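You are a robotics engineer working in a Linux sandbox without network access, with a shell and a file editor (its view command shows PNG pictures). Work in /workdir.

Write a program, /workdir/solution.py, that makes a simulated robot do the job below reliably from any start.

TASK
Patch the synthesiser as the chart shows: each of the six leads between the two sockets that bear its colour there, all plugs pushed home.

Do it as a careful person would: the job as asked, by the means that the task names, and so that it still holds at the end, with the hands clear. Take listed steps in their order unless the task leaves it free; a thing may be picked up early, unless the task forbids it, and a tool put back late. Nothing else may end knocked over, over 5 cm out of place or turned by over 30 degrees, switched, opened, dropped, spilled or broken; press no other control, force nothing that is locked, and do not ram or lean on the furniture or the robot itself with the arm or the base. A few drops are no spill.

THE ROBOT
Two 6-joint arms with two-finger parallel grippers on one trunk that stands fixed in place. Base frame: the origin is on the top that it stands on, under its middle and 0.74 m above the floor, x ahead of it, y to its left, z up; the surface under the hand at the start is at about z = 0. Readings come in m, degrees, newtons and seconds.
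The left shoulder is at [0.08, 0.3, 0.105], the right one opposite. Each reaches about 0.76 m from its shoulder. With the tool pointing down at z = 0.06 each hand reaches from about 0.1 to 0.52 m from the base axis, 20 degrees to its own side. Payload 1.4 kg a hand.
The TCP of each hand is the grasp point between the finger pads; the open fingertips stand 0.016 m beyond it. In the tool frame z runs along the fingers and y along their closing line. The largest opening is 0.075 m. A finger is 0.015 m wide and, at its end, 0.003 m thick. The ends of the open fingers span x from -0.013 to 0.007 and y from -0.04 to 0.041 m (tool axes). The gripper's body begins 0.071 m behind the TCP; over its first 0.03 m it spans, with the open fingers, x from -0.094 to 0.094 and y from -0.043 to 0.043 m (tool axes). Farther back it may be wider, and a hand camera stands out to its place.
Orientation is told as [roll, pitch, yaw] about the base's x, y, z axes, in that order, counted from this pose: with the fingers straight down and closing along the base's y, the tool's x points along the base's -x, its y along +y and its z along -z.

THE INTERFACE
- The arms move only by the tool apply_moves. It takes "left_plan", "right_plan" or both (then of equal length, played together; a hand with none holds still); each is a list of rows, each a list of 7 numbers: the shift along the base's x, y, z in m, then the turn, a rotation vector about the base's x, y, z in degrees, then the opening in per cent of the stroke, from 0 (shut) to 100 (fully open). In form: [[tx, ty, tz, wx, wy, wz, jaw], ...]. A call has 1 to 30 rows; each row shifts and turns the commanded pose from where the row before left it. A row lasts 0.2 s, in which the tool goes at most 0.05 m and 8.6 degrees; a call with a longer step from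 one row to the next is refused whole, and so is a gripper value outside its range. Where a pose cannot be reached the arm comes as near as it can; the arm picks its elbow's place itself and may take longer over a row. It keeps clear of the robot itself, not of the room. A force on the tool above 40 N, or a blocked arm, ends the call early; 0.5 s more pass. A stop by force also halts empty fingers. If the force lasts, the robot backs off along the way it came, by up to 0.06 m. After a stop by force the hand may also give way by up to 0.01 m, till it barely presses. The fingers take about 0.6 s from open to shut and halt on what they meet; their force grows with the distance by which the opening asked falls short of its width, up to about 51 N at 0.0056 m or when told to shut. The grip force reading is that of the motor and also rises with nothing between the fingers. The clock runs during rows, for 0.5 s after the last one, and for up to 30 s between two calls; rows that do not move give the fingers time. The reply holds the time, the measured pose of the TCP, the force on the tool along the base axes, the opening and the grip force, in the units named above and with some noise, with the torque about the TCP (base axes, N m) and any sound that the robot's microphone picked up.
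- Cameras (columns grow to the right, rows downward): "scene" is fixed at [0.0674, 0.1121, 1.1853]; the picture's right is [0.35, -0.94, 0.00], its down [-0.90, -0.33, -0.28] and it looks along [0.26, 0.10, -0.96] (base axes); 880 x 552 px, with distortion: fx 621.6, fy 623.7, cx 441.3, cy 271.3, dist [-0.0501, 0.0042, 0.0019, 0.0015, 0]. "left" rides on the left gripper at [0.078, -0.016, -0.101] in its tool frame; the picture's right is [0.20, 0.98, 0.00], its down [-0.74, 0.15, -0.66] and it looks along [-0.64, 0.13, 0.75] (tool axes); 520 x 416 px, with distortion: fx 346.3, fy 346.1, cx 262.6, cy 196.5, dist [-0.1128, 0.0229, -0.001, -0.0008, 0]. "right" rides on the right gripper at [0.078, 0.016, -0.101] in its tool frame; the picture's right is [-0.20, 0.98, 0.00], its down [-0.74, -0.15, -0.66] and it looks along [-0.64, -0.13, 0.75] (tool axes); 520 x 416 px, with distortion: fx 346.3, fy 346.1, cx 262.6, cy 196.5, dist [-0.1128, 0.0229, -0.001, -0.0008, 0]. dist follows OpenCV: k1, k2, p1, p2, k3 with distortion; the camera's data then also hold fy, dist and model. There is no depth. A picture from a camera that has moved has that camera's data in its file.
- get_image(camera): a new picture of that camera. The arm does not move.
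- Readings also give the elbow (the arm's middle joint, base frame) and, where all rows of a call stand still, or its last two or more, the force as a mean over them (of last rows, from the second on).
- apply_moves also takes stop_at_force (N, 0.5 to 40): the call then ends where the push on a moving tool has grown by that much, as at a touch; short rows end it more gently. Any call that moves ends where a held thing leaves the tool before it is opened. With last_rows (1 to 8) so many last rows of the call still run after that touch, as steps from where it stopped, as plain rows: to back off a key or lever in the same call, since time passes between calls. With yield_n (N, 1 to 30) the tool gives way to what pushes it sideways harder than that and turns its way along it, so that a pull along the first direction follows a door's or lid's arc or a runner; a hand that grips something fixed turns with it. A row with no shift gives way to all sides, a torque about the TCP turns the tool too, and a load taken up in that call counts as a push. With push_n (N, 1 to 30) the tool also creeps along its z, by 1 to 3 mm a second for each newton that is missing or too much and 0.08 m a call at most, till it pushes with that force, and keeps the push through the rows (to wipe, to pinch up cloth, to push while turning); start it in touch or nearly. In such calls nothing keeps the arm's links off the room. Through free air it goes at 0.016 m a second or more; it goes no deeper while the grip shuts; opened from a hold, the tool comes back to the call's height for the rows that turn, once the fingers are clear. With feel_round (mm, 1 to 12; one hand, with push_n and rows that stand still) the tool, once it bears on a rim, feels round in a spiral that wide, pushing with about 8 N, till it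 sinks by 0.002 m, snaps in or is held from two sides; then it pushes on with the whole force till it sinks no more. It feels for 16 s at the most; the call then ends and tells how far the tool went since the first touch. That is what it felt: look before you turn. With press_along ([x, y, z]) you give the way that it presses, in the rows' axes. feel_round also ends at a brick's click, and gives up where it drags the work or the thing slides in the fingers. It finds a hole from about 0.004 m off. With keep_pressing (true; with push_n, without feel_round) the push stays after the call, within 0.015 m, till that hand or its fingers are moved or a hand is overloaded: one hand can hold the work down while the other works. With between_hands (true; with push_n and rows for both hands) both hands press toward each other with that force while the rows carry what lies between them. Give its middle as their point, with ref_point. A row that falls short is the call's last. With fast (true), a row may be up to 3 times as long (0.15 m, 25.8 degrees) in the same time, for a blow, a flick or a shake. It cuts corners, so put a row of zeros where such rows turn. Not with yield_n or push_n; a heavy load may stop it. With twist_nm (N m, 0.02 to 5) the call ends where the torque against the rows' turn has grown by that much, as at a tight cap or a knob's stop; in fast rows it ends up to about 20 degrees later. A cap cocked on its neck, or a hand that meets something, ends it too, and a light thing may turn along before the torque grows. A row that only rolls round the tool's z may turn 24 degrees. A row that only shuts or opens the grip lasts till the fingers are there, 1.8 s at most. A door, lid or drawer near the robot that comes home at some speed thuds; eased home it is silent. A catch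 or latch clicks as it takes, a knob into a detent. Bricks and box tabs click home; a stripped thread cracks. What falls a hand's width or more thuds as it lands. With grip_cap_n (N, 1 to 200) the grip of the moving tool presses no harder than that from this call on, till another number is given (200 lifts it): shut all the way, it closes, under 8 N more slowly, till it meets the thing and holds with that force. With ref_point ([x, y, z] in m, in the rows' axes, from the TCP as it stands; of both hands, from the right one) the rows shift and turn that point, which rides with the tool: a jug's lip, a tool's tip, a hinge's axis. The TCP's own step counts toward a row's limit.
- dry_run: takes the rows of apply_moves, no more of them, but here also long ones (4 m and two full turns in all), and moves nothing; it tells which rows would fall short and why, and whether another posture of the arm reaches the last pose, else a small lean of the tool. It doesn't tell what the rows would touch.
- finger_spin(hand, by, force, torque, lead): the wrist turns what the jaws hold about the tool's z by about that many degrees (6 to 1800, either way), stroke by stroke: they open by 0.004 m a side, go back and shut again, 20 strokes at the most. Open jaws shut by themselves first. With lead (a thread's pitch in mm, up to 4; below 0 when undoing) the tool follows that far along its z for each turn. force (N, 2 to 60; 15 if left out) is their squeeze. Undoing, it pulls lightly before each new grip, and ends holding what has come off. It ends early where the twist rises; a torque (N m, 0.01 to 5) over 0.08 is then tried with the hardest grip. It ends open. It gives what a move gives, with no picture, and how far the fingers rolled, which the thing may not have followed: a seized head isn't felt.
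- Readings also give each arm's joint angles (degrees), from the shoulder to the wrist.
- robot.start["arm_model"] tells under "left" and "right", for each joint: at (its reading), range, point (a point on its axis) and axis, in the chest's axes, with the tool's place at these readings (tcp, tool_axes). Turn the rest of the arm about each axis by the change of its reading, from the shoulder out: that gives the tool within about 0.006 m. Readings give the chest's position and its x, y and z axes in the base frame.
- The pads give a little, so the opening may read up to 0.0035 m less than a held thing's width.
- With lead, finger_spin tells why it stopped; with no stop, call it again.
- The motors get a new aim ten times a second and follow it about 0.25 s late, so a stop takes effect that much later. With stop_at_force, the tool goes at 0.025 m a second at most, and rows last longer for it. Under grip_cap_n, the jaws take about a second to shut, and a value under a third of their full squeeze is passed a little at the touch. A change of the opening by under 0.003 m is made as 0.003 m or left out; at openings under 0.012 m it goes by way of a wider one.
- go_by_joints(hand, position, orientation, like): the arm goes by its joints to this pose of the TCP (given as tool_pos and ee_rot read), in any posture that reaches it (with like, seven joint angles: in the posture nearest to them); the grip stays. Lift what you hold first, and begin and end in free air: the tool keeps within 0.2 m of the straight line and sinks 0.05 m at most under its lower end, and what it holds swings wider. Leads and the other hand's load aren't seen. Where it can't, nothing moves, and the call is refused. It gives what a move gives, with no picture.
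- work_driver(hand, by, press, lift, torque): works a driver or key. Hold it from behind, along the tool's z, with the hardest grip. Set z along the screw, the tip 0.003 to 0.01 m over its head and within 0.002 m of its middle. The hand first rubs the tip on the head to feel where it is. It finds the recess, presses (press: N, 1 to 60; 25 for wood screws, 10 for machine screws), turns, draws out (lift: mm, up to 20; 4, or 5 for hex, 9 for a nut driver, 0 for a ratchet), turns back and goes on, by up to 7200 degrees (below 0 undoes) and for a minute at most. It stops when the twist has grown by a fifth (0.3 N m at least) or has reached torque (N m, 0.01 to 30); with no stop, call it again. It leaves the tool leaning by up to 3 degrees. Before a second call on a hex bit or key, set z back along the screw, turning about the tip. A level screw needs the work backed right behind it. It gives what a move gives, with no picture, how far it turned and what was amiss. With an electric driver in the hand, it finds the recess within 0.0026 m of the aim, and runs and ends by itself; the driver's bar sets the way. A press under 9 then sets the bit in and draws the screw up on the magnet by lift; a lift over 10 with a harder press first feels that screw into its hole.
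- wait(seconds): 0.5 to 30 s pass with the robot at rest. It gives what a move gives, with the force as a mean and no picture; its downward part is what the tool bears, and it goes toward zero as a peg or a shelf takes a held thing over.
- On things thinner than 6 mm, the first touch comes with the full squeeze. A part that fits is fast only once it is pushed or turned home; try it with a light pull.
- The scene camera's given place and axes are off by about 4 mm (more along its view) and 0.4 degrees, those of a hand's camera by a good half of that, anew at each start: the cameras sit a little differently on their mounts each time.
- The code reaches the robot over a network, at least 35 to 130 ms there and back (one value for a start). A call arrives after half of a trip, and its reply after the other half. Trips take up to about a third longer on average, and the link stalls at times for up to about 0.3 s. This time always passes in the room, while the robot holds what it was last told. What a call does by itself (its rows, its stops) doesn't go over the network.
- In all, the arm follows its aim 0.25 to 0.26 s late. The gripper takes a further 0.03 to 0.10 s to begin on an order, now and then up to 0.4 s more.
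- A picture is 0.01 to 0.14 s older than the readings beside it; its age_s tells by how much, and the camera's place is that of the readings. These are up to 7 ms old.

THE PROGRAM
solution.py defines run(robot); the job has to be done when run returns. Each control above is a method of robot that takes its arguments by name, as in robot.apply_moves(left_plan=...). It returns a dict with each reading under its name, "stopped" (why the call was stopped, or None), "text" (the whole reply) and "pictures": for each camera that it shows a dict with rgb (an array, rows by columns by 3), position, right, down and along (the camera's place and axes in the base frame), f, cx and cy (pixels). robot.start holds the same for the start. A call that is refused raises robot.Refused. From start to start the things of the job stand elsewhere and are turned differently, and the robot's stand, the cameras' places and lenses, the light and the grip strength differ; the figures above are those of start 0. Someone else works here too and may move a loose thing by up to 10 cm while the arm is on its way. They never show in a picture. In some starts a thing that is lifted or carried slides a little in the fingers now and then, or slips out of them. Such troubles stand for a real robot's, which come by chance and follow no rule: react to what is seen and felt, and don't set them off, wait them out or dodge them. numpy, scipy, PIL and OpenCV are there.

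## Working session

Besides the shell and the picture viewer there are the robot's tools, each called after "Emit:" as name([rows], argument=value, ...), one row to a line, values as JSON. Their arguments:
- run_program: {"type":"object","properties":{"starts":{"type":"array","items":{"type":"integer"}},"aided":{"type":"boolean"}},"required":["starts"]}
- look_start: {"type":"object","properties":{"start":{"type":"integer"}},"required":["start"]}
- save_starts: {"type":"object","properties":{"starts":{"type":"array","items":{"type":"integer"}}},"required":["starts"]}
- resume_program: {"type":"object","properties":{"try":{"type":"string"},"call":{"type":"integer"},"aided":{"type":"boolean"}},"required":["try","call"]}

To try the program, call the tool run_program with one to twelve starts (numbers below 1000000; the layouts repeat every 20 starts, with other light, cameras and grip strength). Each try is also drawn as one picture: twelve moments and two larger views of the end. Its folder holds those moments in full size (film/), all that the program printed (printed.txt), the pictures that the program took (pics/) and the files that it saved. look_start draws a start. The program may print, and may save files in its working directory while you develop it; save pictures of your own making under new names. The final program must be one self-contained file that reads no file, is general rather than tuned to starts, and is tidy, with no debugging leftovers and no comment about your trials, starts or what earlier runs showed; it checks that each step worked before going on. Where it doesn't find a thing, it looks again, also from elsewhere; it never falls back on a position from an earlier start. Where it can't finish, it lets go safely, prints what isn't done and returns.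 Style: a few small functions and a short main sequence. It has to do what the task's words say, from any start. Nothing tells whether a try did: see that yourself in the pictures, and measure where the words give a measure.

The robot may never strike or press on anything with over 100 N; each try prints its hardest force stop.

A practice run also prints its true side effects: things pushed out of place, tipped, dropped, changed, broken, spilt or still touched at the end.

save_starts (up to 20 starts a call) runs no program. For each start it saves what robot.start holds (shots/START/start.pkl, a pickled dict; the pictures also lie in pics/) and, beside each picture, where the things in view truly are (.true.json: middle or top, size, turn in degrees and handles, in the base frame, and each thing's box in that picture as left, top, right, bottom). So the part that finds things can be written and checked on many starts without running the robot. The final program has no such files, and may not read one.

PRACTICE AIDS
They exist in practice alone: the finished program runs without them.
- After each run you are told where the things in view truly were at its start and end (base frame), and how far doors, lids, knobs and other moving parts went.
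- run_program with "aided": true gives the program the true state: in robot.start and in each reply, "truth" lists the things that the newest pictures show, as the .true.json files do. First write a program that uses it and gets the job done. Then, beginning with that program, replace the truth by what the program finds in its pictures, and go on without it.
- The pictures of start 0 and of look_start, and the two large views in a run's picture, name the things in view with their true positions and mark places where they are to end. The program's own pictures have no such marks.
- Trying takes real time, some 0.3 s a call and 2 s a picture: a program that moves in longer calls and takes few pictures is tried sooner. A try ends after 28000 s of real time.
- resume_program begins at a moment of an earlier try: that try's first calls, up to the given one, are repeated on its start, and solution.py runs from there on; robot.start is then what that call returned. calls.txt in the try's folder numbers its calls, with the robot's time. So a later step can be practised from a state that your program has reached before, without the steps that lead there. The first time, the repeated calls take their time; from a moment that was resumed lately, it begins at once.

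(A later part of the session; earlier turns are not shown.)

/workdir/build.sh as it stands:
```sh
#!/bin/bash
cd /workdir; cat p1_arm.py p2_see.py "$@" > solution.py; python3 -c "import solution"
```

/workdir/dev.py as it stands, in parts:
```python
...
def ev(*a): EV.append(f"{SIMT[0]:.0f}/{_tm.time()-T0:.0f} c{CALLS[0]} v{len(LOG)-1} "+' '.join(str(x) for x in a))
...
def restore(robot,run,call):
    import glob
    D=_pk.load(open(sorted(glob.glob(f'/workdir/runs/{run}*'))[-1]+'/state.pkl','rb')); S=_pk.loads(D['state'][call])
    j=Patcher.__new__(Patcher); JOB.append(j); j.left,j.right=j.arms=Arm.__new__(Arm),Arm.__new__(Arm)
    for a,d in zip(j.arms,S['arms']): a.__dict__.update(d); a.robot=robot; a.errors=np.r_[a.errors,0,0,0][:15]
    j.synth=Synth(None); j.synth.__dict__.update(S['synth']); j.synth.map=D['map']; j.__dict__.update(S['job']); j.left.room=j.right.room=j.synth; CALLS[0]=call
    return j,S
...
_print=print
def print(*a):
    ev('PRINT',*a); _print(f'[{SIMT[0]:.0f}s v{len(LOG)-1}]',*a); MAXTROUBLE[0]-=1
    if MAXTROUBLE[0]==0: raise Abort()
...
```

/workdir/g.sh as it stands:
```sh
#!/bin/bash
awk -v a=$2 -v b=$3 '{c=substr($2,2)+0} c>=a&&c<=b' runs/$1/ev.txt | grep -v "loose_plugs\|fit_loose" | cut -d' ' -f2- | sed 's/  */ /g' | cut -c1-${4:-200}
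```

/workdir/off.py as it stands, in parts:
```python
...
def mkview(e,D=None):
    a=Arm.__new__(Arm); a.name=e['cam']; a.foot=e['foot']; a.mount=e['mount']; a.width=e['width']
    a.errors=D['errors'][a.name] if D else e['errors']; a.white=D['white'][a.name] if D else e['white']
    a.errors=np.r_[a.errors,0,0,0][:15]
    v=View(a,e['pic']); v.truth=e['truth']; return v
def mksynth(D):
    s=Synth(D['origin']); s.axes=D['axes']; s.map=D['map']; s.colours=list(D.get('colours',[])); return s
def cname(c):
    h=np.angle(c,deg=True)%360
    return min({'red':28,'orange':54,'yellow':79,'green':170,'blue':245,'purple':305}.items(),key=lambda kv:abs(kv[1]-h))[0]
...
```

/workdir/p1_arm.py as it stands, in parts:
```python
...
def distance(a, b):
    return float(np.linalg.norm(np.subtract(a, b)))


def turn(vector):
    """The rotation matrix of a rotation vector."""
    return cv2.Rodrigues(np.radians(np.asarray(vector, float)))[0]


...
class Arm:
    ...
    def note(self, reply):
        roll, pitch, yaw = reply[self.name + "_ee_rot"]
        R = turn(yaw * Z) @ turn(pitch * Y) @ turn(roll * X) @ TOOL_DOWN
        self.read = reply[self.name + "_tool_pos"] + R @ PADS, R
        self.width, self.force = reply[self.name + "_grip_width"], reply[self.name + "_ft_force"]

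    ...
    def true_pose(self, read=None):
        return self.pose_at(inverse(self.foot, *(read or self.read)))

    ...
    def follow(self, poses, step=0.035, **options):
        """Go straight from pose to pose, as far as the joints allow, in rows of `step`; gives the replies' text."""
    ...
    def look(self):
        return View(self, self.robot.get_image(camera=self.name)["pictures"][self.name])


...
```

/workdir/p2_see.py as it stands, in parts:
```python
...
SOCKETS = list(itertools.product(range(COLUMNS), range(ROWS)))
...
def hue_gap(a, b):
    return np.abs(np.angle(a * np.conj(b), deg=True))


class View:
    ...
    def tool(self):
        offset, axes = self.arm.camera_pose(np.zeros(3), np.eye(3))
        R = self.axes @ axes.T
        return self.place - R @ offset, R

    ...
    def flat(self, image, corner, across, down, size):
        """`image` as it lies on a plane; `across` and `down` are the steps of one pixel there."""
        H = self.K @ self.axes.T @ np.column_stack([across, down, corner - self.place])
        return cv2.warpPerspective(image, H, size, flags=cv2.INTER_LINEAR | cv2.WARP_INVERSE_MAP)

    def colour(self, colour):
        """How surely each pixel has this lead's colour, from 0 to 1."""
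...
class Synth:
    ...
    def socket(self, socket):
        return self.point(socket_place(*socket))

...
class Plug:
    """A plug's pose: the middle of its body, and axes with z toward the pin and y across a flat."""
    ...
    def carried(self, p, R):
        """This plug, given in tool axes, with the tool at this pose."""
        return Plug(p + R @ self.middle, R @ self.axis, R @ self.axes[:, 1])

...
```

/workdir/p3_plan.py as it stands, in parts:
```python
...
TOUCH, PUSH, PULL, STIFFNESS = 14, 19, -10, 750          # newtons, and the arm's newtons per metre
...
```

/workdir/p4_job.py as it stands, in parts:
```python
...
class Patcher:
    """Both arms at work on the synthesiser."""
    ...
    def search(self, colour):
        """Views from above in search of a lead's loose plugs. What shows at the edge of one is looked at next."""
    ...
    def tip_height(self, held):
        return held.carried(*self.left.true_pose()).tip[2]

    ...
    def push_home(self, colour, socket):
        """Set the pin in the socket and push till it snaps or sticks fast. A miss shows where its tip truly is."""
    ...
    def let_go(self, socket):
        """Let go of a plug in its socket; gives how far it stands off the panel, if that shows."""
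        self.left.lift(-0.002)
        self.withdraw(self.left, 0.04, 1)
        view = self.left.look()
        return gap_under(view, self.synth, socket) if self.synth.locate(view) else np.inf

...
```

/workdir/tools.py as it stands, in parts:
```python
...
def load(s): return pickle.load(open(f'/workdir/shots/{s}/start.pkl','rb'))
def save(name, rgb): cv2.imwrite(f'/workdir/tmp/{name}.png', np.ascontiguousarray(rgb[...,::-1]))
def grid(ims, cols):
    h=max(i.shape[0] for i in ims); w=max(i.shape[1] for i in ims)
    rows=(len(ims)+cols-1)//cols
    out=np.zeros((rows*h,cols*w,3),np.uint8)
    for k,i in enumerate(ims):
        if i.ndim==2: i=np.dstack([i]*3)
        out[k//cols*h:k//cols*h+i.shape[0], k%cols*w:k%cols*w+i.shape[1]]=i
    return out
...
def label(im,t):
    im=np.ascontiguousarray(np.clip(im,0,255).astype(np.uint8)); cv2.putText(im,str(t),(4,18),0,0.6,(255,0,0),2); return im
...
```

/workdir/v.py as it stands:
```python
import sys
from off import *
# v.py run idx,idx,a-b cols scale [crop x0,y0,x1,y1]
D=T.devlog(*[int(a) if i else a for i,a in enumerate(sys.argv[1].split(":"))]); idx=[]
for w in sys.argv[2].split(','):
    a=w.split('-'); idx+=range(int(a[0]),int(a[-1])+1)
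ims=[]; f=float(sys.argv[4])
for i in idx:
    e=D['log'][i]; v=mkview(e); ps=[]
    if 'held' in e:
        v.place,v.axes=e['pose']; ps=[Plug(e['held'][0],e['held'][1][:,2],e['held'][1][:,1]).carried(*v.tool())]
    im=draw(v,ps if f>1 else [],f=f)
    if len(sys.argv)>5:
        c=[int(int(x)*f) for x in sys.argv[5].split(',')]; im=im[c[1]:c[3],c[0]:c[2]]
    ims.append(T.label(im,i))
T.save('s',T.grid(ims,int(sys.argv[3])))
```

```bash
cd /workdir && cat > e62.py <<'E'
import glob,re,collections
for f in sorted(glob.glob('runs/05[025]_*/ev.txt')):
    L=open(f).read().split('\n'); out=[]
    for i,l in enumerate(L):
        if '----- start' in l: col=l.split()[-1]
        m=re.search(r'take right a(\d+) l(-?\d+) w([\d.]+)',l)
        if m and float(m.group(3))<0.006:
            rf=[x for x in L[i-4:i] if 'refit' in x][-1]
            d=re.search(r'\[ *(-?\d+)\. +(-?\d+)\. +(-?\d+)\.\] h(-?\d+) d(-?\d+)',rf); e=re.search(r'err\[(.*?)\]',rf)
            out.append(f"{col[0]}:w{float(m.group(3))*1000:.1f} z{d.group(3)} d{d.group(5)}"+(' e'+','.join(e.group(1).replace('.',' ').split()) if e else '')+(' LOST' if any('left the tool' in x for x in L[i:i+6]) else ''))
    print(f[5:18],' | '.join(out))
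E
python3 e62.py; grep -l "left the tool" runs/*/ev.txt
```

```text
050_start10/e r:w1.9 z5 d5 e1,-1,-3 | b:w1.9 z6 d-5 e-0,-1,-1 | p:w1.9 z10 d-10 e-3,-0,4
050_start12/e r:w2.0 z5 d-3 e1,-1,0 | b:w2.4 z5 d1 e2,0,-1 | b:w2.0 z21 d3 e-4,-3,3 | o:w2.0 z21 d-3 | p:w2.0 z18 d-1 e-2,-4,-3
050_start17/e r:w2.2 z5 d-3 e1,-1,4 | b:w2.2 z1 d-2 e5,-1,-3 | p:w2.2 z18 d10 e-3,-0,3
050_start2/ev r:w1.8 z4 d3 e2,1,-3 | b:w1.8 z3 d-0 e3,-2,-1 | p:w1.8 z2 d-9 e3,1,0 | p:w1.8 z19 d1 e-2,0,-1
050_start3/ev r:w1.9 z4 d-0 e2,-1,-1 | b:w1.9 z3 d-1 e3,0,-2 | b:w1.9 z18 d5 e-3,-2,4 | o:w1.9 z15 d1 e1,0,-2 | p:w1.9 z3 d-3 e3,-1,0
050_start5/ev r:w1.9 z2 d-3 e3,2,-2 | b:w1.9 z0 d-7 e5,2,-2 | p:w1.9 z5 d-5 e1,0,-3
050_start7/ev r:w1.9 z6 d-2 e0,1,1 | b:w1.9 z4 d-4 e2,2,1 | b:w1.9 z16 d4 e0,0,0 | o:w1.9 z18 d-1 | p:w1.9 z5 d-8 e1,0,2
050_start9/ev r:w2.2 z2 d3 e4,3,-3 | b:w2.2 z5 d4 e1,1,-1 | p:w2.2 z7 d-9 e-0,2,2
052_start11/e r:w1.9 z6 d5 e0,-1,-0 | b:w1.9 z6 d-5 e-1,0,-0 | p:w1.9 z6 d-8 e-0,-1,1
052_start13/e b:w1.9 z3 d-7 e2,2,-6 | p:w1.9 z6 d-5 e0,1,-2
052_start15/e r:w2.0 z4 d-6 e2,-2,2 | b:w2.0 z3 d-0 e4,-1,-2 | b:w2.0 z18 d1 e-2,-2,3 | o:w2.0 z15 d-3 e69,100,195 | p:w2.0 z4 d-6 e2,-2,-2
052_start16/e r:w1.9 z6 d1 e-0,0,0 | b:w1.9 z7 d-5 e-1,1,2 | b:w1.9 z20 d5 e-4,-0,4 | o:w1.9 z18 d-1 e-1,-1,-1
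052_start18/e r:w1.9 z5 d12 e2,-1,-2 | b:w1.9 z5 d-5 e1,0,0 | b:w1.9 z19 d2 e-2,-1,4 | o:w1.9 z16 d1 | p:w1.9 z5 d-4 e1,3,2 | p:w1.9 z19 d7 e-4,-2,-1
052_start19/e r:w2.0 z6 d-0 e0,0,1 | b:w2.0 z4 d-6 e2,3,-1 | b:w2.0 z21 d8 e-4,-0,3 | p:w2.0 z6 d-7 e-0,1,-0
052_start4/ev r:w1.9 z6 d7 e1,-1,-2 | b:w1.9 z7 d-6 e-1,1,0 | p:w1.9 z7 d-2 e-1,0,-3
052_start6/ev r:w2.0 z4 d-0 e2,-0,-2 | b:w2.0 z6 d-2 e0,-1,-2 | p:w2.0 z4 d-6 e2,-0,-2
052_start8/ev r:w2.3 z4 d3 e2,2,-2 | b:w2.0 z11 d7 e1,2,-2 | o:w2.0 z15 d3 e0,2,-2 | p:w2.0 z2 d-6 e4,2,-4
055_start200/ r:w1.9 z4 d1 e2,-1,-4 | b:w1.9 z7 d-4 e-1,-2,-0 | p:w1.9 z10 d-1 e-4,2,-4
055_start201/ r:w2.0 z4 d0 e2,-2,2 | b:w2.0 z0 d-5 e5,-1,-2 | p:w2.0 z3 d-6 e3,-0,-1
055_start202/ r:w1.9 z1 d-1 e5,-2,-3 | b:w1.9 z6 d13 e2,-2,-4 | p:w1.5 z4 d-5 e3,-3,2 LOST | p:w1.9 z16 d2 e-1,-0,3
055_start207/ r:w2.0 z6 d-3 e0,2,-0 | b:w2.0 z6 d10 e0,3,1 | b:w2.0 z14 d7 e1,1,-0 | o:w2.0 z7 d14 | p:w2.0 z6 d-7 e-0,-0,1 | p:w2.0 z12 d8 e-1,-1,-4
055_start208/ 
055_start209/ r:w2.3 z1 d1 e5,-0,-1 | b:w2.0 z2 d-7 e4,1,-0 | p:w2.0 z5 d-8 e1,0,0
055_start210/ r:w2.0 z5 d-3 e1,1,-2 | b:w2.0 z5 d-2 e1,0,-4 | p:w2.0 z9 d-6 e-3,-1,3
055_start212/ r:w2.0 z5 d0 e1,-1,1 | b:w2.1 z5 d4 e2,0,-1 | b:w2.0 z22 d10 e-5,-2,1 | p:w2.0 z18 d22 e-2,-1,1 | p:w2.0 z20 d2 e-3,-2,-6
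055_start213/ r:w1.8 z2 d-2 e4,-0,-6 | b:w1.8 z3 d-4 e3,-2,-3 | p:w1.8 z5 d-8 e1,0,-3 | p:w1.8 z17 d5 e-2,1,2
055_start214/ r:w1.9 z5 d3 e1,-1,-3 | b:w1.9 z6 d-5 e-1,-1,-1 | b:w1.9 z19 d9 e-4,1,3 | o:w1.9 z18 d0 | p:w1.9 z8 d-11 e-3,-0,-3
055_start216/ r:w2.0 z6 d-3 e-0,1,1 | b:w2.3 z6 d3 e-0,2,1
055_start219/ r:w2.0 z5 d2 e1,0,1 | b:w2.0 z4 d-4 e2,0,-1 | b:w2.0 z17 d5 e-2,1,4 | p:w1.7 z7 d-9 e-1,1,2 LOST | p:w2.0 z4 d-7 e2,0,-1 | p:w2.0 z17 d5 e-3,-1,-3
runs/018_start14/ev.txt
runs/032_start3/ev.txt
runs/055_start202/ev.txt
runs/055_start213/ev.txt
runs/055_start219/ev.txt
```

```bash
cd /workdir && cat v3.py; python3 v3.py 60 4 055_start202:0:156 055_start202:0:157 055_start202:0:158 055_start202:0:159 055_start213:0:200 055_start213:0:201 055_start219:0:222 055_start219:0:223
```

```text
import sys
from off import *
# v3.py half scale run:k:idx ... : crop with outline + colour mask
h=int(sys.argv[1]); f=float(sys.argv[2]); ims=[]; cache={}
for w in sys.argv[3:]:
    run,k,i=w.split(':'); i=int(i)
    D=cache.setdefault((run,k),None) or T.devlog(run,int(k)); cache[run,k]=D
    e=D['log'][i]; v=mkview(e)
    if 'plug' in e: m,ax=e['plug']; ps=[Plug(m,ax[:,2],ax[:,1])]
    else: v.place,v.axes=e['pose']; ps=[Plug(e['held'][0],e['held'][1][:,2],e['held'][1][:,1]).carried(*v.tool())]
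    op=cv2.imdecode(e['open'],0)/255 if 'open' in e else v.open
    c=(np.clip(v.pixels(ps[0].middle),h,np.subtract(v.size,h))*f).astype(int); H=int(h*f)
    mk=np.dstack([v.colour(e['colour'])*255]*2+[(1-op)*120]).astype(np.uint8)
    ims.append(np.vstack([T.label(im[c[1]-H:c[1]+H,c[0]-H:c[0]+H],w[4:]) for im in (draw(v,ps,f=f),draw(v,ps,mk,f=f))]))
T.save('s',T.grid(ims,6))
```

View /workdir/tmp/s.png

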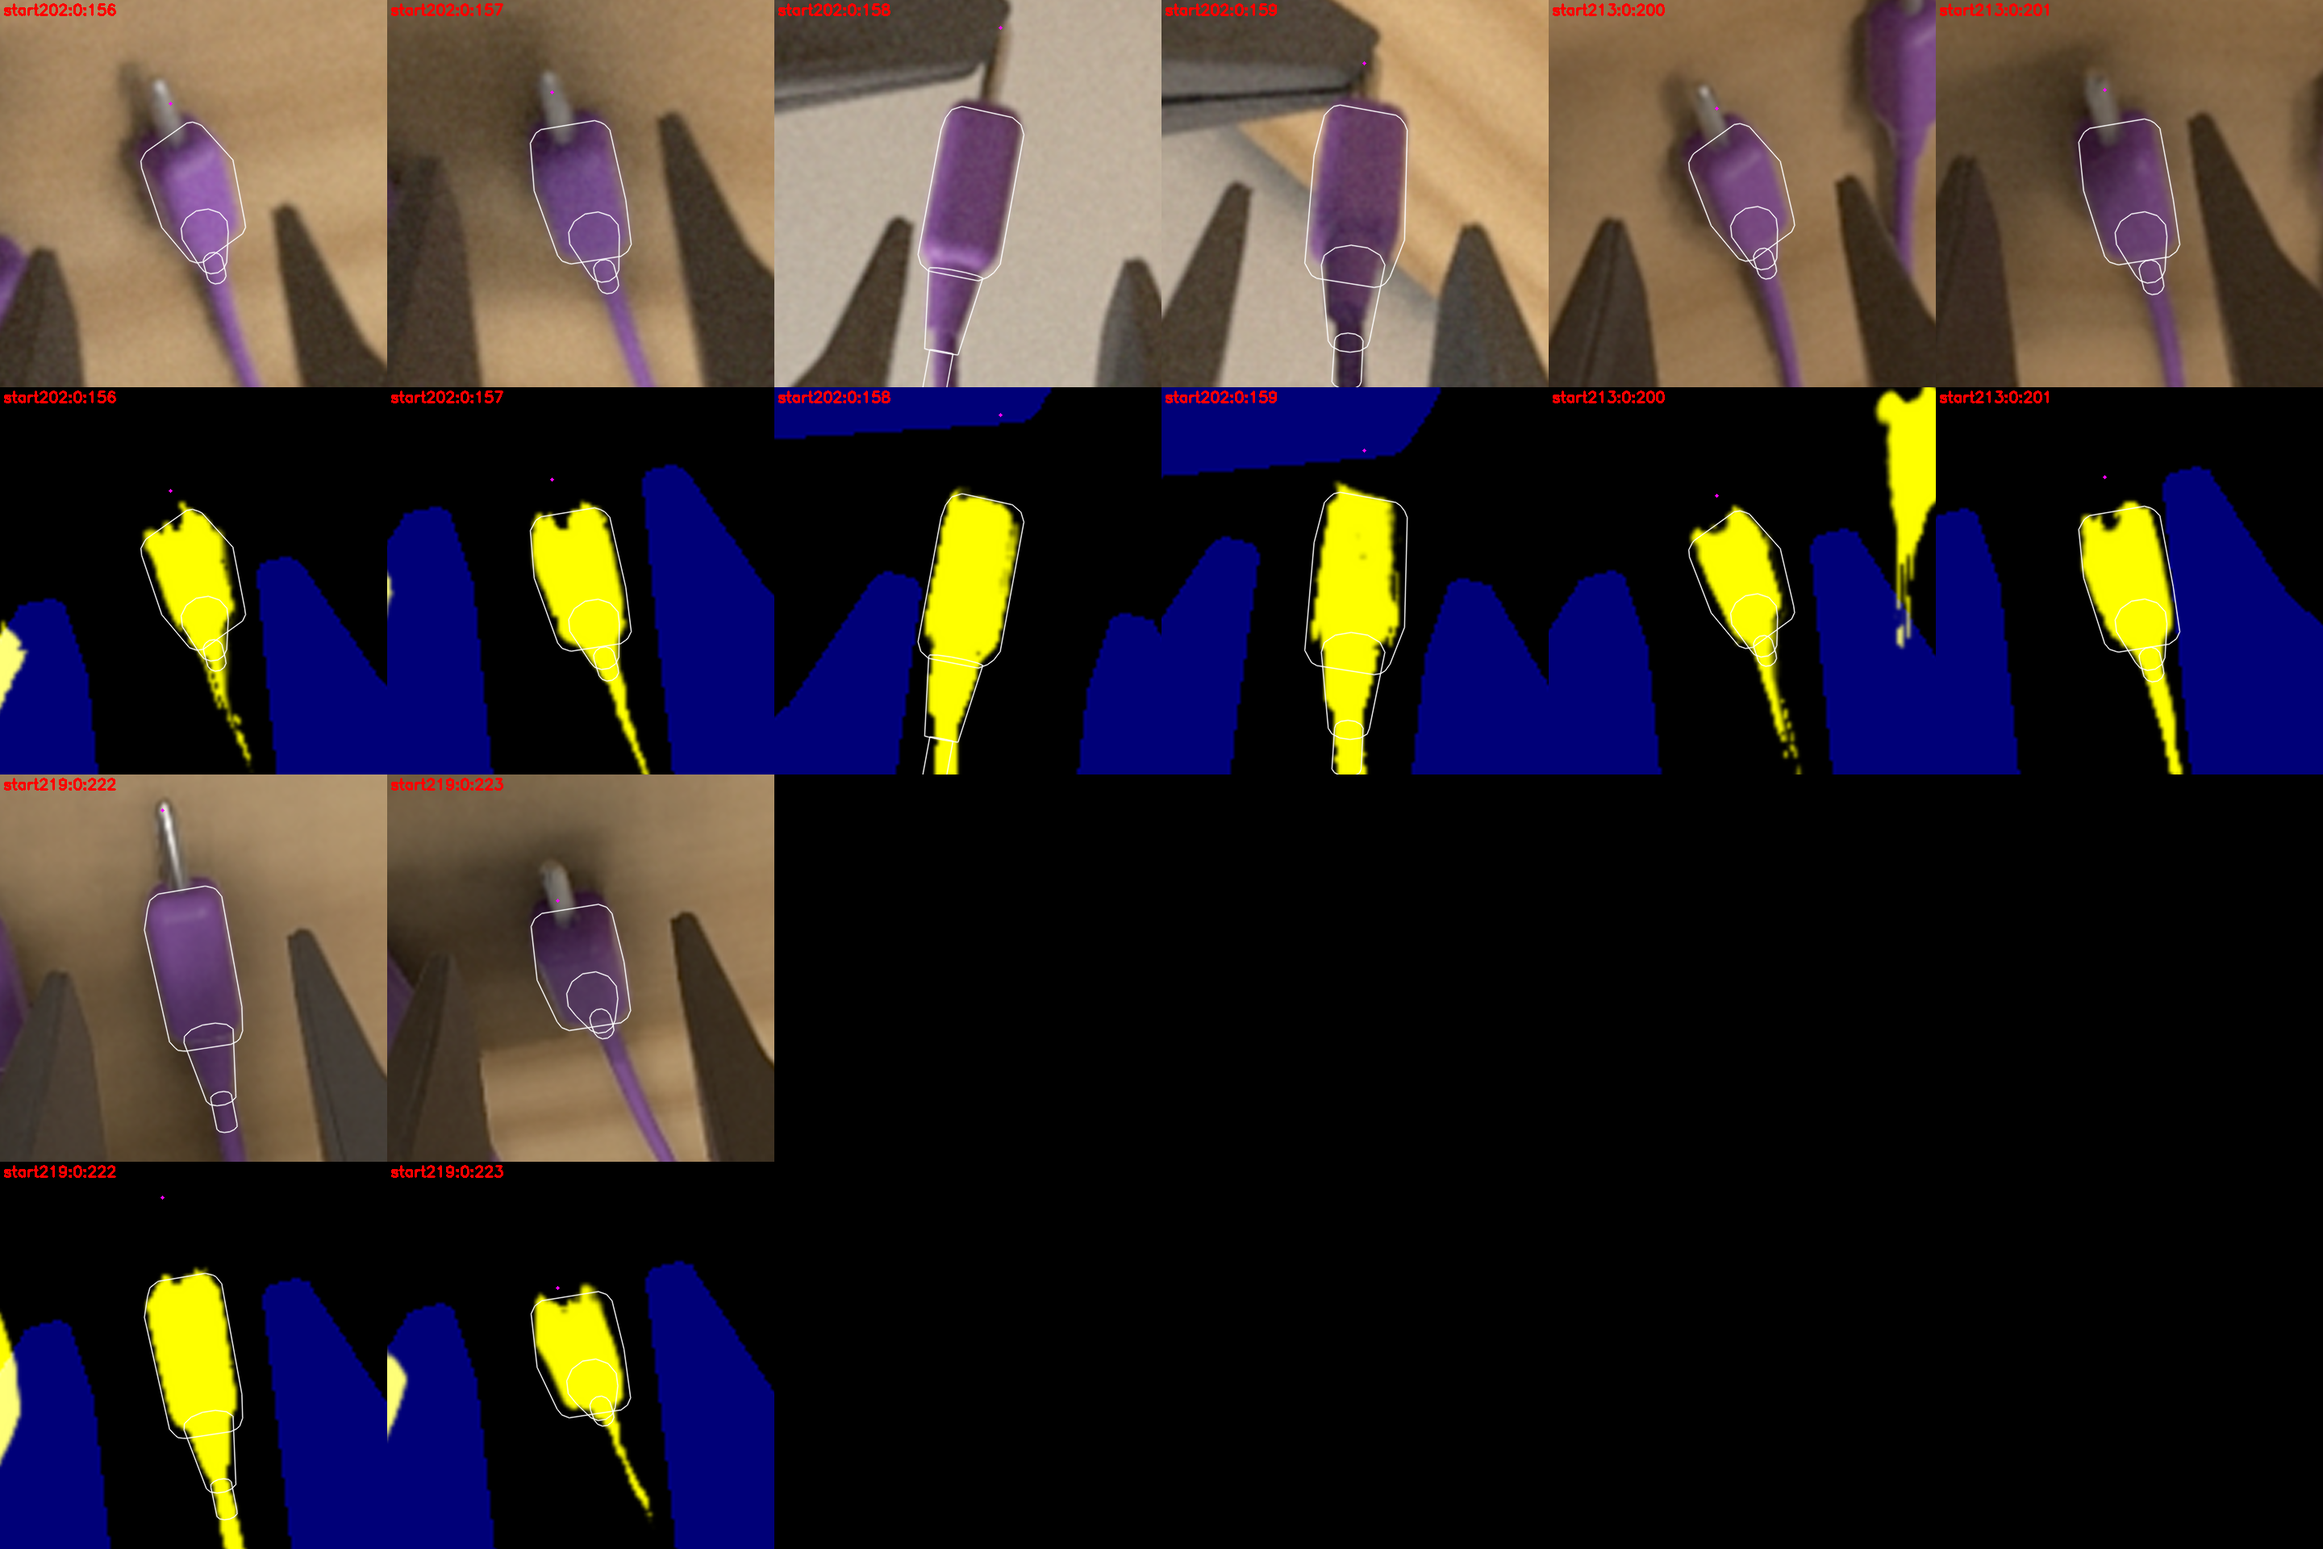

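```bash
cd /workdir && cat > e63.py <<'E'
import glob,re,collections
H=collections.defaultdict(list)
for f in sorted(glob.glob('runs/05[025]_*/ev.txt')):
    for l in open(f):
        m=re.search(r'refit ([lr])L .*\[ *(-?\d+)\. +(-?\d+)\. +(-?\d+)\.\] h(-?\d+) d(-?\d+) err\[(.*?)\] T(\d+)',l)
        if m:
            d,t=int(m.group(6)),int(m.group(8))
            H[min(max(d//4*4,-16),24)].append(t)
for k in sorted(H): print(k,len(H[k]),sorted(collections.Counter(H[k]).items()))
E
python3 e63.py | cut -c1-330
```

```text
-16 12 [(67, 1), (82, 5), (90, 6)]
-12 28 [(77, 1), (80, 1), (81, 2), (82, 2), (90, 21), (92, 1)]
-8 93 [(66, 1), (79, 2), (80, 1), (81, 3), (82, 3), (89, 2), (90, 79), (95, 1), (96, 1)]
-4 114 [(1, 1), (75, 3), (76, 1), (77, 2), (79, 3), (80, 1), (81, 1), (82, 1), (87, 4), (88, 1), (90, 93), (92, 1), (93, 2)]
0 174 [(1, 1), (76, 1), (77, 1), (78, 1), (79, 1), (81, 1), (86, 3), (87, 9), (88, 5), (89, 3), (90, 143), (91, 2), (92, 1), (93, 2)]
4 134 [(77, 1), (79, 2), (80, 5), (81, 1), (82, 2), (83, 2), (84, 1), (86, 1), (87, 4), (88, 5), (89, 7), (90, 95), (91, 3), (92, 1), (93, 4)]
8 75 [(66, 1), (77, 4), (78, 2), (79, 3), (80, 2), (81, 3), (82, 8), (83, 4), (84, 4), (86, 1), (87, 2), (88, 5), (89, 1), (90, 34), (93, 1)]
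12 39 [(67, 2), (71, 1), (73, 3), (76, 4), (77, 3), (78, 3), (79, 2), (80, 7), (81, 1), (82, 1), (83, 4), (86, 1), (87, 1), (88, 1), (90, 5)]
16 23 [(71, 4), (72, 3), (73, 1), (75, 2), (77, 3), (79, 2), (81, 3), (83, 1), (87, 3), (90, 1)]
20 21 [(63, 2), (67, 1), (71, 6), (72, 1), (73, 2), (74, 2), (77, 1), (81, 1), (83, 2), (86, 1), (87, 1), (90, 1)]
24 27 [(55, 2), (56, 2), (64, 5), (66, 4), (67, 3), (71, 3), (72, 1), (86, 3), (87, 3), (90, 1)]
```

```bash
cd /workdir && cat > e64.py <<'E'
import glob,re,collections
H=collections.defaultdict(list); R=[]
for f in sorted(glob.glob('runs/05[25]_*/ev.txt')):
    L=open(f).read().split('\n')
    for i,l in enumerate(L):
        if ' let_go ' in l and 'gap_under' in L[i-1]:
            m=re.search(r'gap_under (\(.*?\)) (\S+)(?: T(-?\d+))?',L[i-1])
            if m.group(3) is not None:
                H[int(m.group(3))].append(float(m.group(2)))
                if int(m.group(3))>=2: R.append((f[5:18],l.split()[1],l.split()[2],m.group(1),m.group(2),m.group(3)))
for k in sorted(H): print(k,len(H[k]),sorted(collections.Counter(H[k]).items()))
for r in R: print(*r)
E
python3 e64.py | cut -c1-330; cat e43.py
```

```text
0 211 [(0.0, 1), (0.5, 20), (1.0, 77), (1.5, 64), (2.0, 33), (2.5, 12), (3.0, 1), (3.5, 1), (4.0, 1), (inf, 1)]
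1 3 [(1.5, 1), (2.5, 2)]
2 4 [(2.0, 1), (2.5, 1), (3.5, 2)]
3 4 [(4.0, 1), (5.0, 2), (5.5, 1)]
055_start201/ c725 v181 (5, 1) 5.5 3
055_start201/ c752 v182 (5, 1) 3.5 2
055_start201/ c779 v183 (5, 1) 3.5 2
055_start201/ c885 v215 (3, 1) 2.0 2
055_start201/ c929 v227 (5, 1) 5.0 3
055_start201/ c949 v228 (5, 1) 5.0 3
055_start213/ c945 v236 (3, 1) 2.5 2
055_start213/ c972 v237 (3, 1) 4.0 3
import sys,glob,pickle
from off import *
ims=[]
for d in sorted(glob.glob(f'runs/{sys.argv[1]}*')):
    D=pickle.load(open(d+'/log.pkl','rb')); s=mksynth(D)
    for i,e in enumerate(D['log']):
        if not e['tag'].startswith('let_go'): continue
        e['pic']['rgb']=cv2.imdecode(e['pic']['rgb'],1); v=mkview(e); s.plugged=e['plugged']
        if not s.locate(v): continue
        so=min(s.plugged,key=lambda so:distance(s.socket(so)[:2],v.tool()[0][:2])); c=s.plugged[so]
        tr=[t for t in v.truth or [] if t['name']==cname(c)+' plug' and distance(t['centre'][:2],s.socket(so)[:2])<0.015]
        T_=tr[0]['centre'][2]*1000-72 if tr else np.nan
        g=gap_under(v,s,so)
        foot,up=s.socket(so),s.axes[:,2]
        p=Plug(foot+up*(BODY_HALF+np.nan_to_num(T_)/1000),-up,v.tool()[1][:,1])
        f=3;h=42; im=draw(v,[p],f=f); cc=(np.clip(v.pixels(p.middle+up*0.004),h,np.subtract(v.size,h))*f).astype(int); H=h*f
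        m=v.colour(c)[...,None]; mk=draw(v,[p],np.dstack([m[...,0]*200]*2+[(1-v.open)*120]).astype(np.uint8),f=f)
        ims.append(np.vstack([T.label(x[cc[1]-H:cc[1]+H,cc[0]-H+30:cc[0]+H-30],t) for x,t in((im,f'{d[14:]}:{i}'),(mk,f'g{g*1000:.1f} T{T_:.0f}'))]))
T.save('s',T.grid(ims[::int(sys.argv[2])][:18],9))
```

```bash
cd /workdir && ./g.sh 055_start213 905 1010 260 | grep -v "refit"; ./g.sh 055_start201 690 726 260 | grep -v refit; python3 v.py 055_start201 181,182,183,215,227,229 3 2 130,0,390,260
```

```text
c907 v231 grip left w0.011
c912 v232 held_plug T1/z116 purple [-0.6 0.8 -1.3] tip(3, 1)[-2.5 -0.4 30.4] sw-0
c914 v233 held_plug T0/z93 purple [-0.4 0.7 -1.2] tip(3, 1)[-5.3 0.8 7.4] sw-0
c916 v234 held_plug T0/z90 purple [-0.4 0.7 -1.2] tip(3, 1)[-2.7 0.2 4.3] sw-0
c918 v235 held_plug T0/z90 purple [-0.4 0.7 -1.2] tip(3, 1)[-1. -0.1 4.3] sw-0
c919 v235 rock 14 4.8: -7.0/5 False
c937 v235 ! None ['heard: snap']
c937 v235 rock 19 -7.0: -12.4/17 -13.9/21 -14.6/18 -14.5/18 -13.5/21 -13.4/20 -13.4/20 -13.4/20 -13.3/19 -15.2/16 -16.8/18 -17.2/17 -17.8/19 -17.9/18 -17.9/20 -17.8/20 -15.6/23 -14.8/20 True
c941 v235 rock 19 -14.8: -14.7/16 -14.7/20 -15.5/22 -15.8/20 False
c945 v236 gap_under (3, 1) 2.5 T2
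c945 v236 let_go 2.5
c948 v236 grip left w0.011
c968 v236 rock 19 -8.8: -12.9/18 -13.4/21 -13.5/17 -13.6/20 -13.4/20 -13.2/21 -13.2/16 -13.3/20 -13.2/19 -13.9/19 -14.2/16 -14.8/19 -15.1/17 -12.6/21 -11.8/18 -11.8/17 -11.6/18 -11.6/22 -11.4/20 -12.4/19 False
c972 v237 gap_under (3, 1) 4.0 T3
c972 v237 let_go 4.0
c975 v237 grip left w0.0112
c693 v176 grip left w0.0112
c699 v177 held_plug T1/z105 purple [ 1. 0.1 -0.1] tip(5, 1)[-5.9 -0.6 22. ] sw15
c701 v178 held_plug T1/z90 purple [ 1. 0.4 -0.1] tip(5, 1)[-3.2 1.7 7.4] sw15
c703 v179 held_plug T1/z90 purple [ 1. 0.4 -0.1] tip(5, 1)[-1.7 1.3 7.3] sw15
c705 v180 held_plug T1/z88 purple [ 1. 0.4 -0.1] tip(5, 1)[-1.2 0.9 4.8] sw15
c706 v180 rock 14 6.0: -3.4/6 False
c717 v180 ! None ['heard: snap']
c717 v180 rock 19 -3.4: -6.6/13 -7.1/16 -7.4/13 -9.2/14 -9.6/18 -9.5/19 -9.9/19 -9.8/21 -9.7/19 -10.2/14 -10.9/18 True
c721 v180 rock 19 -10.9: -9.8/12 -9.9/14 -9.9/16 -10.7/14 False
c725 v181 gap_under (5, 1) 5.5 T3
c725 v181 let_go 5.5
```

View /workdir/tmp/s.png

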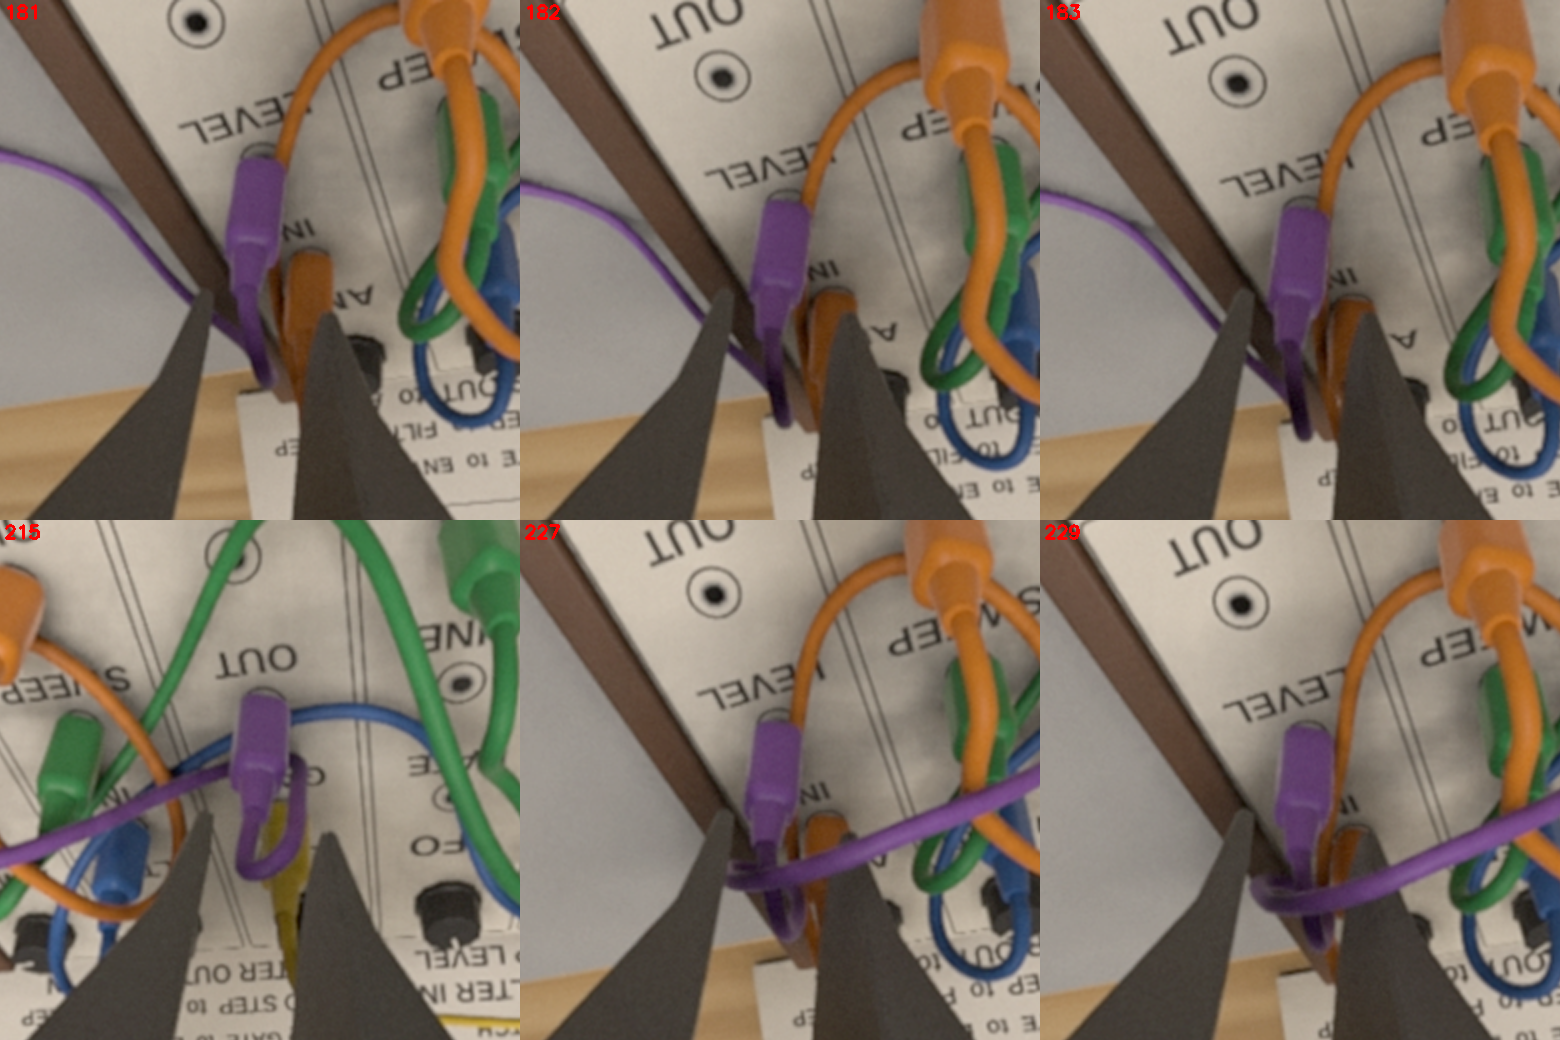

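```bash
cd /workdir
cat > e65.py <<'E'
import sys,glob,pickle
from off import *
ims=[]
for d in sorted(glob.glob('runs/05[025]_*')):
    D=pickle.load(open(d+'/log.pkl','rb'))
    if D['map'] is None: continue
    s=mksynth(D); L=D['log']
    for i,e in enumerate(L[:-1]):
        if not (e['tag'].startswith('hover') or e['tag'].startswith('push_home')) or 'held' not in e or 'held' not in L[i+1]: continue
        ms=[]
        for k in (i,i+1):
            f=dict(L[k]); f['pic']=dict(f['pic']); f['pic']['rgb']=cv2.imdecode(f['pic']['rgb'],1); v=mkview(f); v.place,v.axes=f['pose']
            p=Plug(f['held'][0],f['held'][1][:,2],f['held'][1][:,1]).carried(*v.tool())
            if k==i: so=min(SOCKETS,key=lambda so:distance(s.socket(so)[:2],p.tip[:2]))
            m=sum(v.colour(c) for c in s.colours if hue_gap(c,f['colour'])>1)
            corner=s.socket(so)+[0.02,0.02,0.002]
            ms.append((v.flat(m,corner,-Y*0.00025,-X*0.00025,(160,160)),v.flat(v.rgb,corner,-Y*0.00025,-X*0.00025,(160,160))))
        r=np.hypot(*np.mgrid[-80:80,-80:80])*0.25
        ds=[r[m>0.5].min() if (m>0.5).any() else 99 for m in (ms[0][0],ms[1][0],np.minimum(ms[0][0],ms[1][0]))]
        j=next((j for j in range(i,len(L)) if L[j]['tag'].startswith('let_go')),None)
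        tr=[t for t in (L[j]['truth'] or []) if t['name']==cname(e['colour'])+' plug' and distance(t['centre'][:2],s.socket(so)[:2])<0.015] if j else []
        T_=round(tr[0]['centre'][2]*1000-72) if tr else None
        if ds[0]<8 or T_:
            print(d[5:],i,cname(e['colour']),so,np.round(ds,1),T_)
            ims.append(np.vstack([T.label(np.clip(255*(np.clip(m[1],0,255)/255)**.7,0,255).astype(np.uint8),t) for m,t in zip(ms,(f'{d[7]}_{d[14:]}:{i}',f'{so} T{T_}'))]))
T.save('s',T.grid(ims,10))
E
python3 e65.py
```

```text
050_start2 60 yellow (0, 1) [2.2 0.  2.5] None
052_start13 135 green (2, 2) [4.8 5.  5. ] 0
052_start19 172 orange (4, 2) [ 3.5  4.3 99. ] None
052_start19 187 purple (5, 1) [3.5 3.7 3.7] 0
052_start19 201 purple (3, 1) [0.  1.7 1.7] 0
052_start19 214 purple (3, 1) [0.  2.1 2.7] 0
052_start4 102 blue (1, 1) [99 99 99] 1
052_start8 107 blue (1, 1) [ 0.   2.5 99. ] 0
052_start8 124 green (2, 2) [2.8 6.6 6.6] 0
052_start8 213 purple (3, 1) [ 6.5 12.7 20.3] 1
055_start201 177 purple (5, 1) [1.8 1.5 2. ] 3
055_start201 192 purple (3, 1) [2.7 2.7 3.2] 2
055_start201 222 purple (5, 1) [1.1 4.2 4.2] 3
055_start210 181 purple (3, 1) [99 99 99] 1
055_start213 232 purple (3, 1) [0.  1.5 1.5] 2
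```

View /workdir/tmp/s.png

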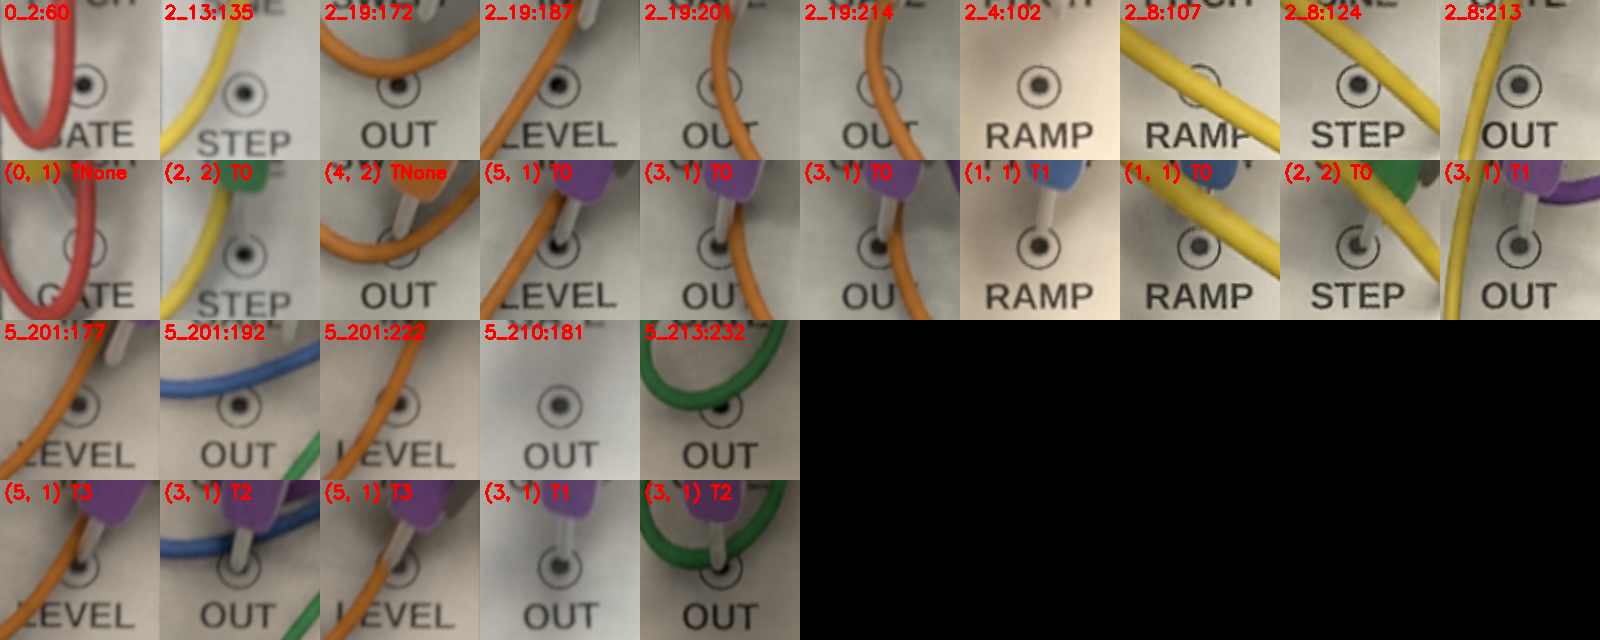

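```bash
cd /workdir && cat x13.py | head -30; python3 - <<'E'
import pickle
for r in ('055_start201','055_start213','055_start216'):
    S=pickle.load(open(f'runs/{r}/state.pkl','rb'))['state']; print(r,sorted(S))
E
grep -n "^ *69[5-9]\b" runs/055_start201/calls.txt | cut -c1-100;  grep -n "^ *9\(09\|1[0-2]\)\b" runs/055_start213/calls.txt | cut -c1-100
```

```text
def _exp(robot):
    job,S=restore(robot,'052_start16',655); colour=S['colour']; L,Rr=job.arms
    for a in job.arms: a.note(robot.start); a.aim=a.read
    L.opening=0; L.hold=UPRIGHT; Rr.opening=OPEN
    aL=L.true_pose()[1]@turn(Y*16); aR=Rr.true_pose()[1]@turn(Y*122)
    job.seize(colour,in_fingers(UPRIGHT).carried(*L.true_pose()),Rr,aR,BY_PIN,L)
    _print('right',Rr.width,'left',L.width)
    for k in range(4):
        job.withdraw(L,0.03); L.grip(OPEN)
        job.seize(colour,in_fingers(BY_PIN).carried(*Rr.true_pose()),L,aL,UPRIGHT,Rr)
        _print(k,L.width); L.look()
_run=_exp
055_start201 [43, 70, 91, 128, 155, 193, 220, 260, 295, 338, 361, 399, 419, 461, 479, 516, 545, 582, 604, 646, 669, 697, 779, 820, 904]
055_start213 [36, 66, 98, 134, 156, 194, 239, 278, 366, 402, 452, 480, 501, 539, 567, 605, 621, 658, 678, 716, 735, 773, 791, 806, 833, 882, 910]
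055_start216 [31, 58, 90, 128, 177, 217, 264, 301, 352, 383, 472, 513, 609, 653, 673, 711, 734, 771, 802, 840, 856, 893]
695:695 1503.7 s apply_moves
696:696 1509.6 s apply_moves
697:697 1515.5 s apply_moves
698:698 1518.8 s apply_moves
699:699 1518.9 s get_image
909:909 1814.3 s apply_moves
910:910 1820.2 s apply_moves
911:911 1823.4 s apply_moves
912:912 1823.5 s get_image
```

```bash
cd /workdir && cat > x14.py <<'E'
def _bed(robot):
    t=robot.start['time']
    job,S=restore(robot,*(('055_start201',697) if t<1600 else ('055_start213',910)))
    for a in job.arms: a.note(robot.start)
    return job,S['colour'],S['socket']
def _tz(job,colour,so,tag):
    v=job.left.look()
    tr=[t for t in v.truth or [] if t['name']==cname(colour)+' plug' and distance(t['centre'][:2],job.synth.socket(so)[:2])<0.015]
    _print(tag,[(t['centre'][2],t['tilt'],t['yaw']) for t in tr],job.left.force,job.left.width)
def _twist(job,held,twists,colour,so,force=PUSH):
    arm, load = job.left, force / STIFFNESS
    p, R = arm.true_pose(arm.aim)
    spot = (p + R @ held.tip)[:2]
    for tw in twists:
        tilted = turn(Z*tw) @ R
        pose = np.r_[spot, job.tip_height(held) - load] - tilted @ held.tip, tilted
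        arm.follow([pose], 0.004)
        load = np.clip(load + 0.5 * (force - arm.force[2]) / STIFFNESS, -0.02, 0.04)
        _tz(job,colour,so,f'tw{tw}')
def _exp(robot):
    job,colour,so=_bed(robot); H=[]
    _seat=job.seat; job.seat=lambda held,t:(H.append(held),_seat(held,t))
    job.push_home(colour,so)
    _tz(job,colour,so,'pushed')
    _twist(job,H[0],(15,-15,30,-30,0),colour,so)
    job.synth.plugged[so]=colour
    _print(job.let_go(so)); _tz(job,colour,so,'end')
_run=_exp
E
./build.sh p3_plan.py p4_job.py dev.py x14.py
```

```text
(no output)
```

Emit:
resume_program(try="055_start201", call=697, aided=true)

```text
start 201: the program ran to its end; ended at 1516 s after 0 calls; force stops 0; side effects: patch lead purple a is still touched; patch lead purple is still touched; picture: runs/056_start201/film.png
truly, at the start (base frame, m): red lead middle [0.455, -0.26, 0.003]; red plug middle [0.347, -0.247, 0.006], turned 92.0 degrees; red plug middle [0.349, -0.282, 0.006], turned 92.0 degrees; yellow lead middle [0.304, 0.45, 0.012]; yellow plug middle [0.197, 0.469, 0.015], turned 89.0 degrees; yellow plug middle [0.196, 0.434, 0.015], turned 89.0 degrees; blue lead middle [0.556, -0.326, 0.003]; blue plug middle [0.449, -0.307, 0.006], turned 89.0 degrees; blue plug middle [0.449, -0.342, 0.006], turned 89.0 degrees; green lead middle [0.303, 0.38, 0.012]; green plug middle [0.196, 0.399, 0.015], turned 89.0 degrees; green plug middle [0.195, 0.364, 0.015], turned 89.0 degrees; purple lead middle [0.498, -0.416, 0.003]; purple plug middle [0.39, -0.399, 0.006], turned 91.0 degrees; purple plug middle [0.391, -0.434, 0.006], turned 91.0 degrees; orange lead middle [0.295, -0.08, 0.012]
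truly, at the end (base frame, m): red lead middle [0.408, 0.234, 0.091]; red plug middle [0.343, 0.208, 0.072], turned 78.0 degrees; red plug middle [0.344, 0.254, 0.072], turned 161.0 degrees; yellow lead middle [0.39, 0.193, 0.1]; yellow plug middle [0.308, 0.254, 0.072], turned 75.0 degrees; yellow plug middle [0.342, 0.116, 0.072], turned 149.0 degrees; blue lead middle [0.336, 0.134, 0.085]; blue plug middle [0.341, 0.07, 0.072], turned 121.0 degrees; blue plug middle [0.307, 0.208, 0.072], turned -23.0 degrees; green lead middle [0.292, 0.123, 0.094]; green plug middle [0.271, 0.163, 0.073], turned 54.0 degrees; green plug middle [0.305, 0.07, 0.072], turned -25.0 degrees; purple lead middle [0.3, -0.251, 0.146]; purple plug middle [0.24, -0.21, 0.191], turned 109.0 degrees; purple plug middle [0.243, -0.267, 0.015], turned 158.0 degrees; orange lead middle [0.317, 0.049, 0.088]
synth.__dict__.items() if k not in('sightings','map')},job={k:v for k,v in j.__dict__.items() if k not in('left','right','arms','synth')},**kw))
                    ~~~~~~~~~^^^^^^^^^^^^^^^^^^^^^^^^^^^^^^^^^^^^^^^^^^^^^^^^^^^^^^^^^^^^^^^^^^^^^^^^^^^^^^^^^^^^^^^^^^^^^^^^^^^^^^^^^^^^^^^^^^^^^^^^^^^^^^^^^^^^^^^^^^^^^^^^^^^^^^^^^^^^^^^^^^^^^^^^^^^^^^^^^^^^^^^^^^^^^^^^^^^^^^^^^^^^^^^^^^^^^^^^^^^^^^^^^^^^^^^^^^^^^^^^^^^^^^^^^^^^^^^^^^^^^
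AttributeError: Can't get local object '_exp.<locals>.<lambda>'

plugged 10 views 0 calls 697 real 3070
```

```bash
cd /workdir && python3 - <<'E'
s=open('x14.py').read()
s=s.replace("    _seat=job.seat; job.seat=lambda held,t:(H.append(held),_seat(held,t))\n","    _seat=Patcher.seat; Patcher.seat=lambda s,held,t:(H.append(held),_seat(s,held,t))\n")
open('x14.py','w').write(s)
E
./build.sh p3_plan.py p4_job.py dev.py x14.py
```

```text
(no output)
```

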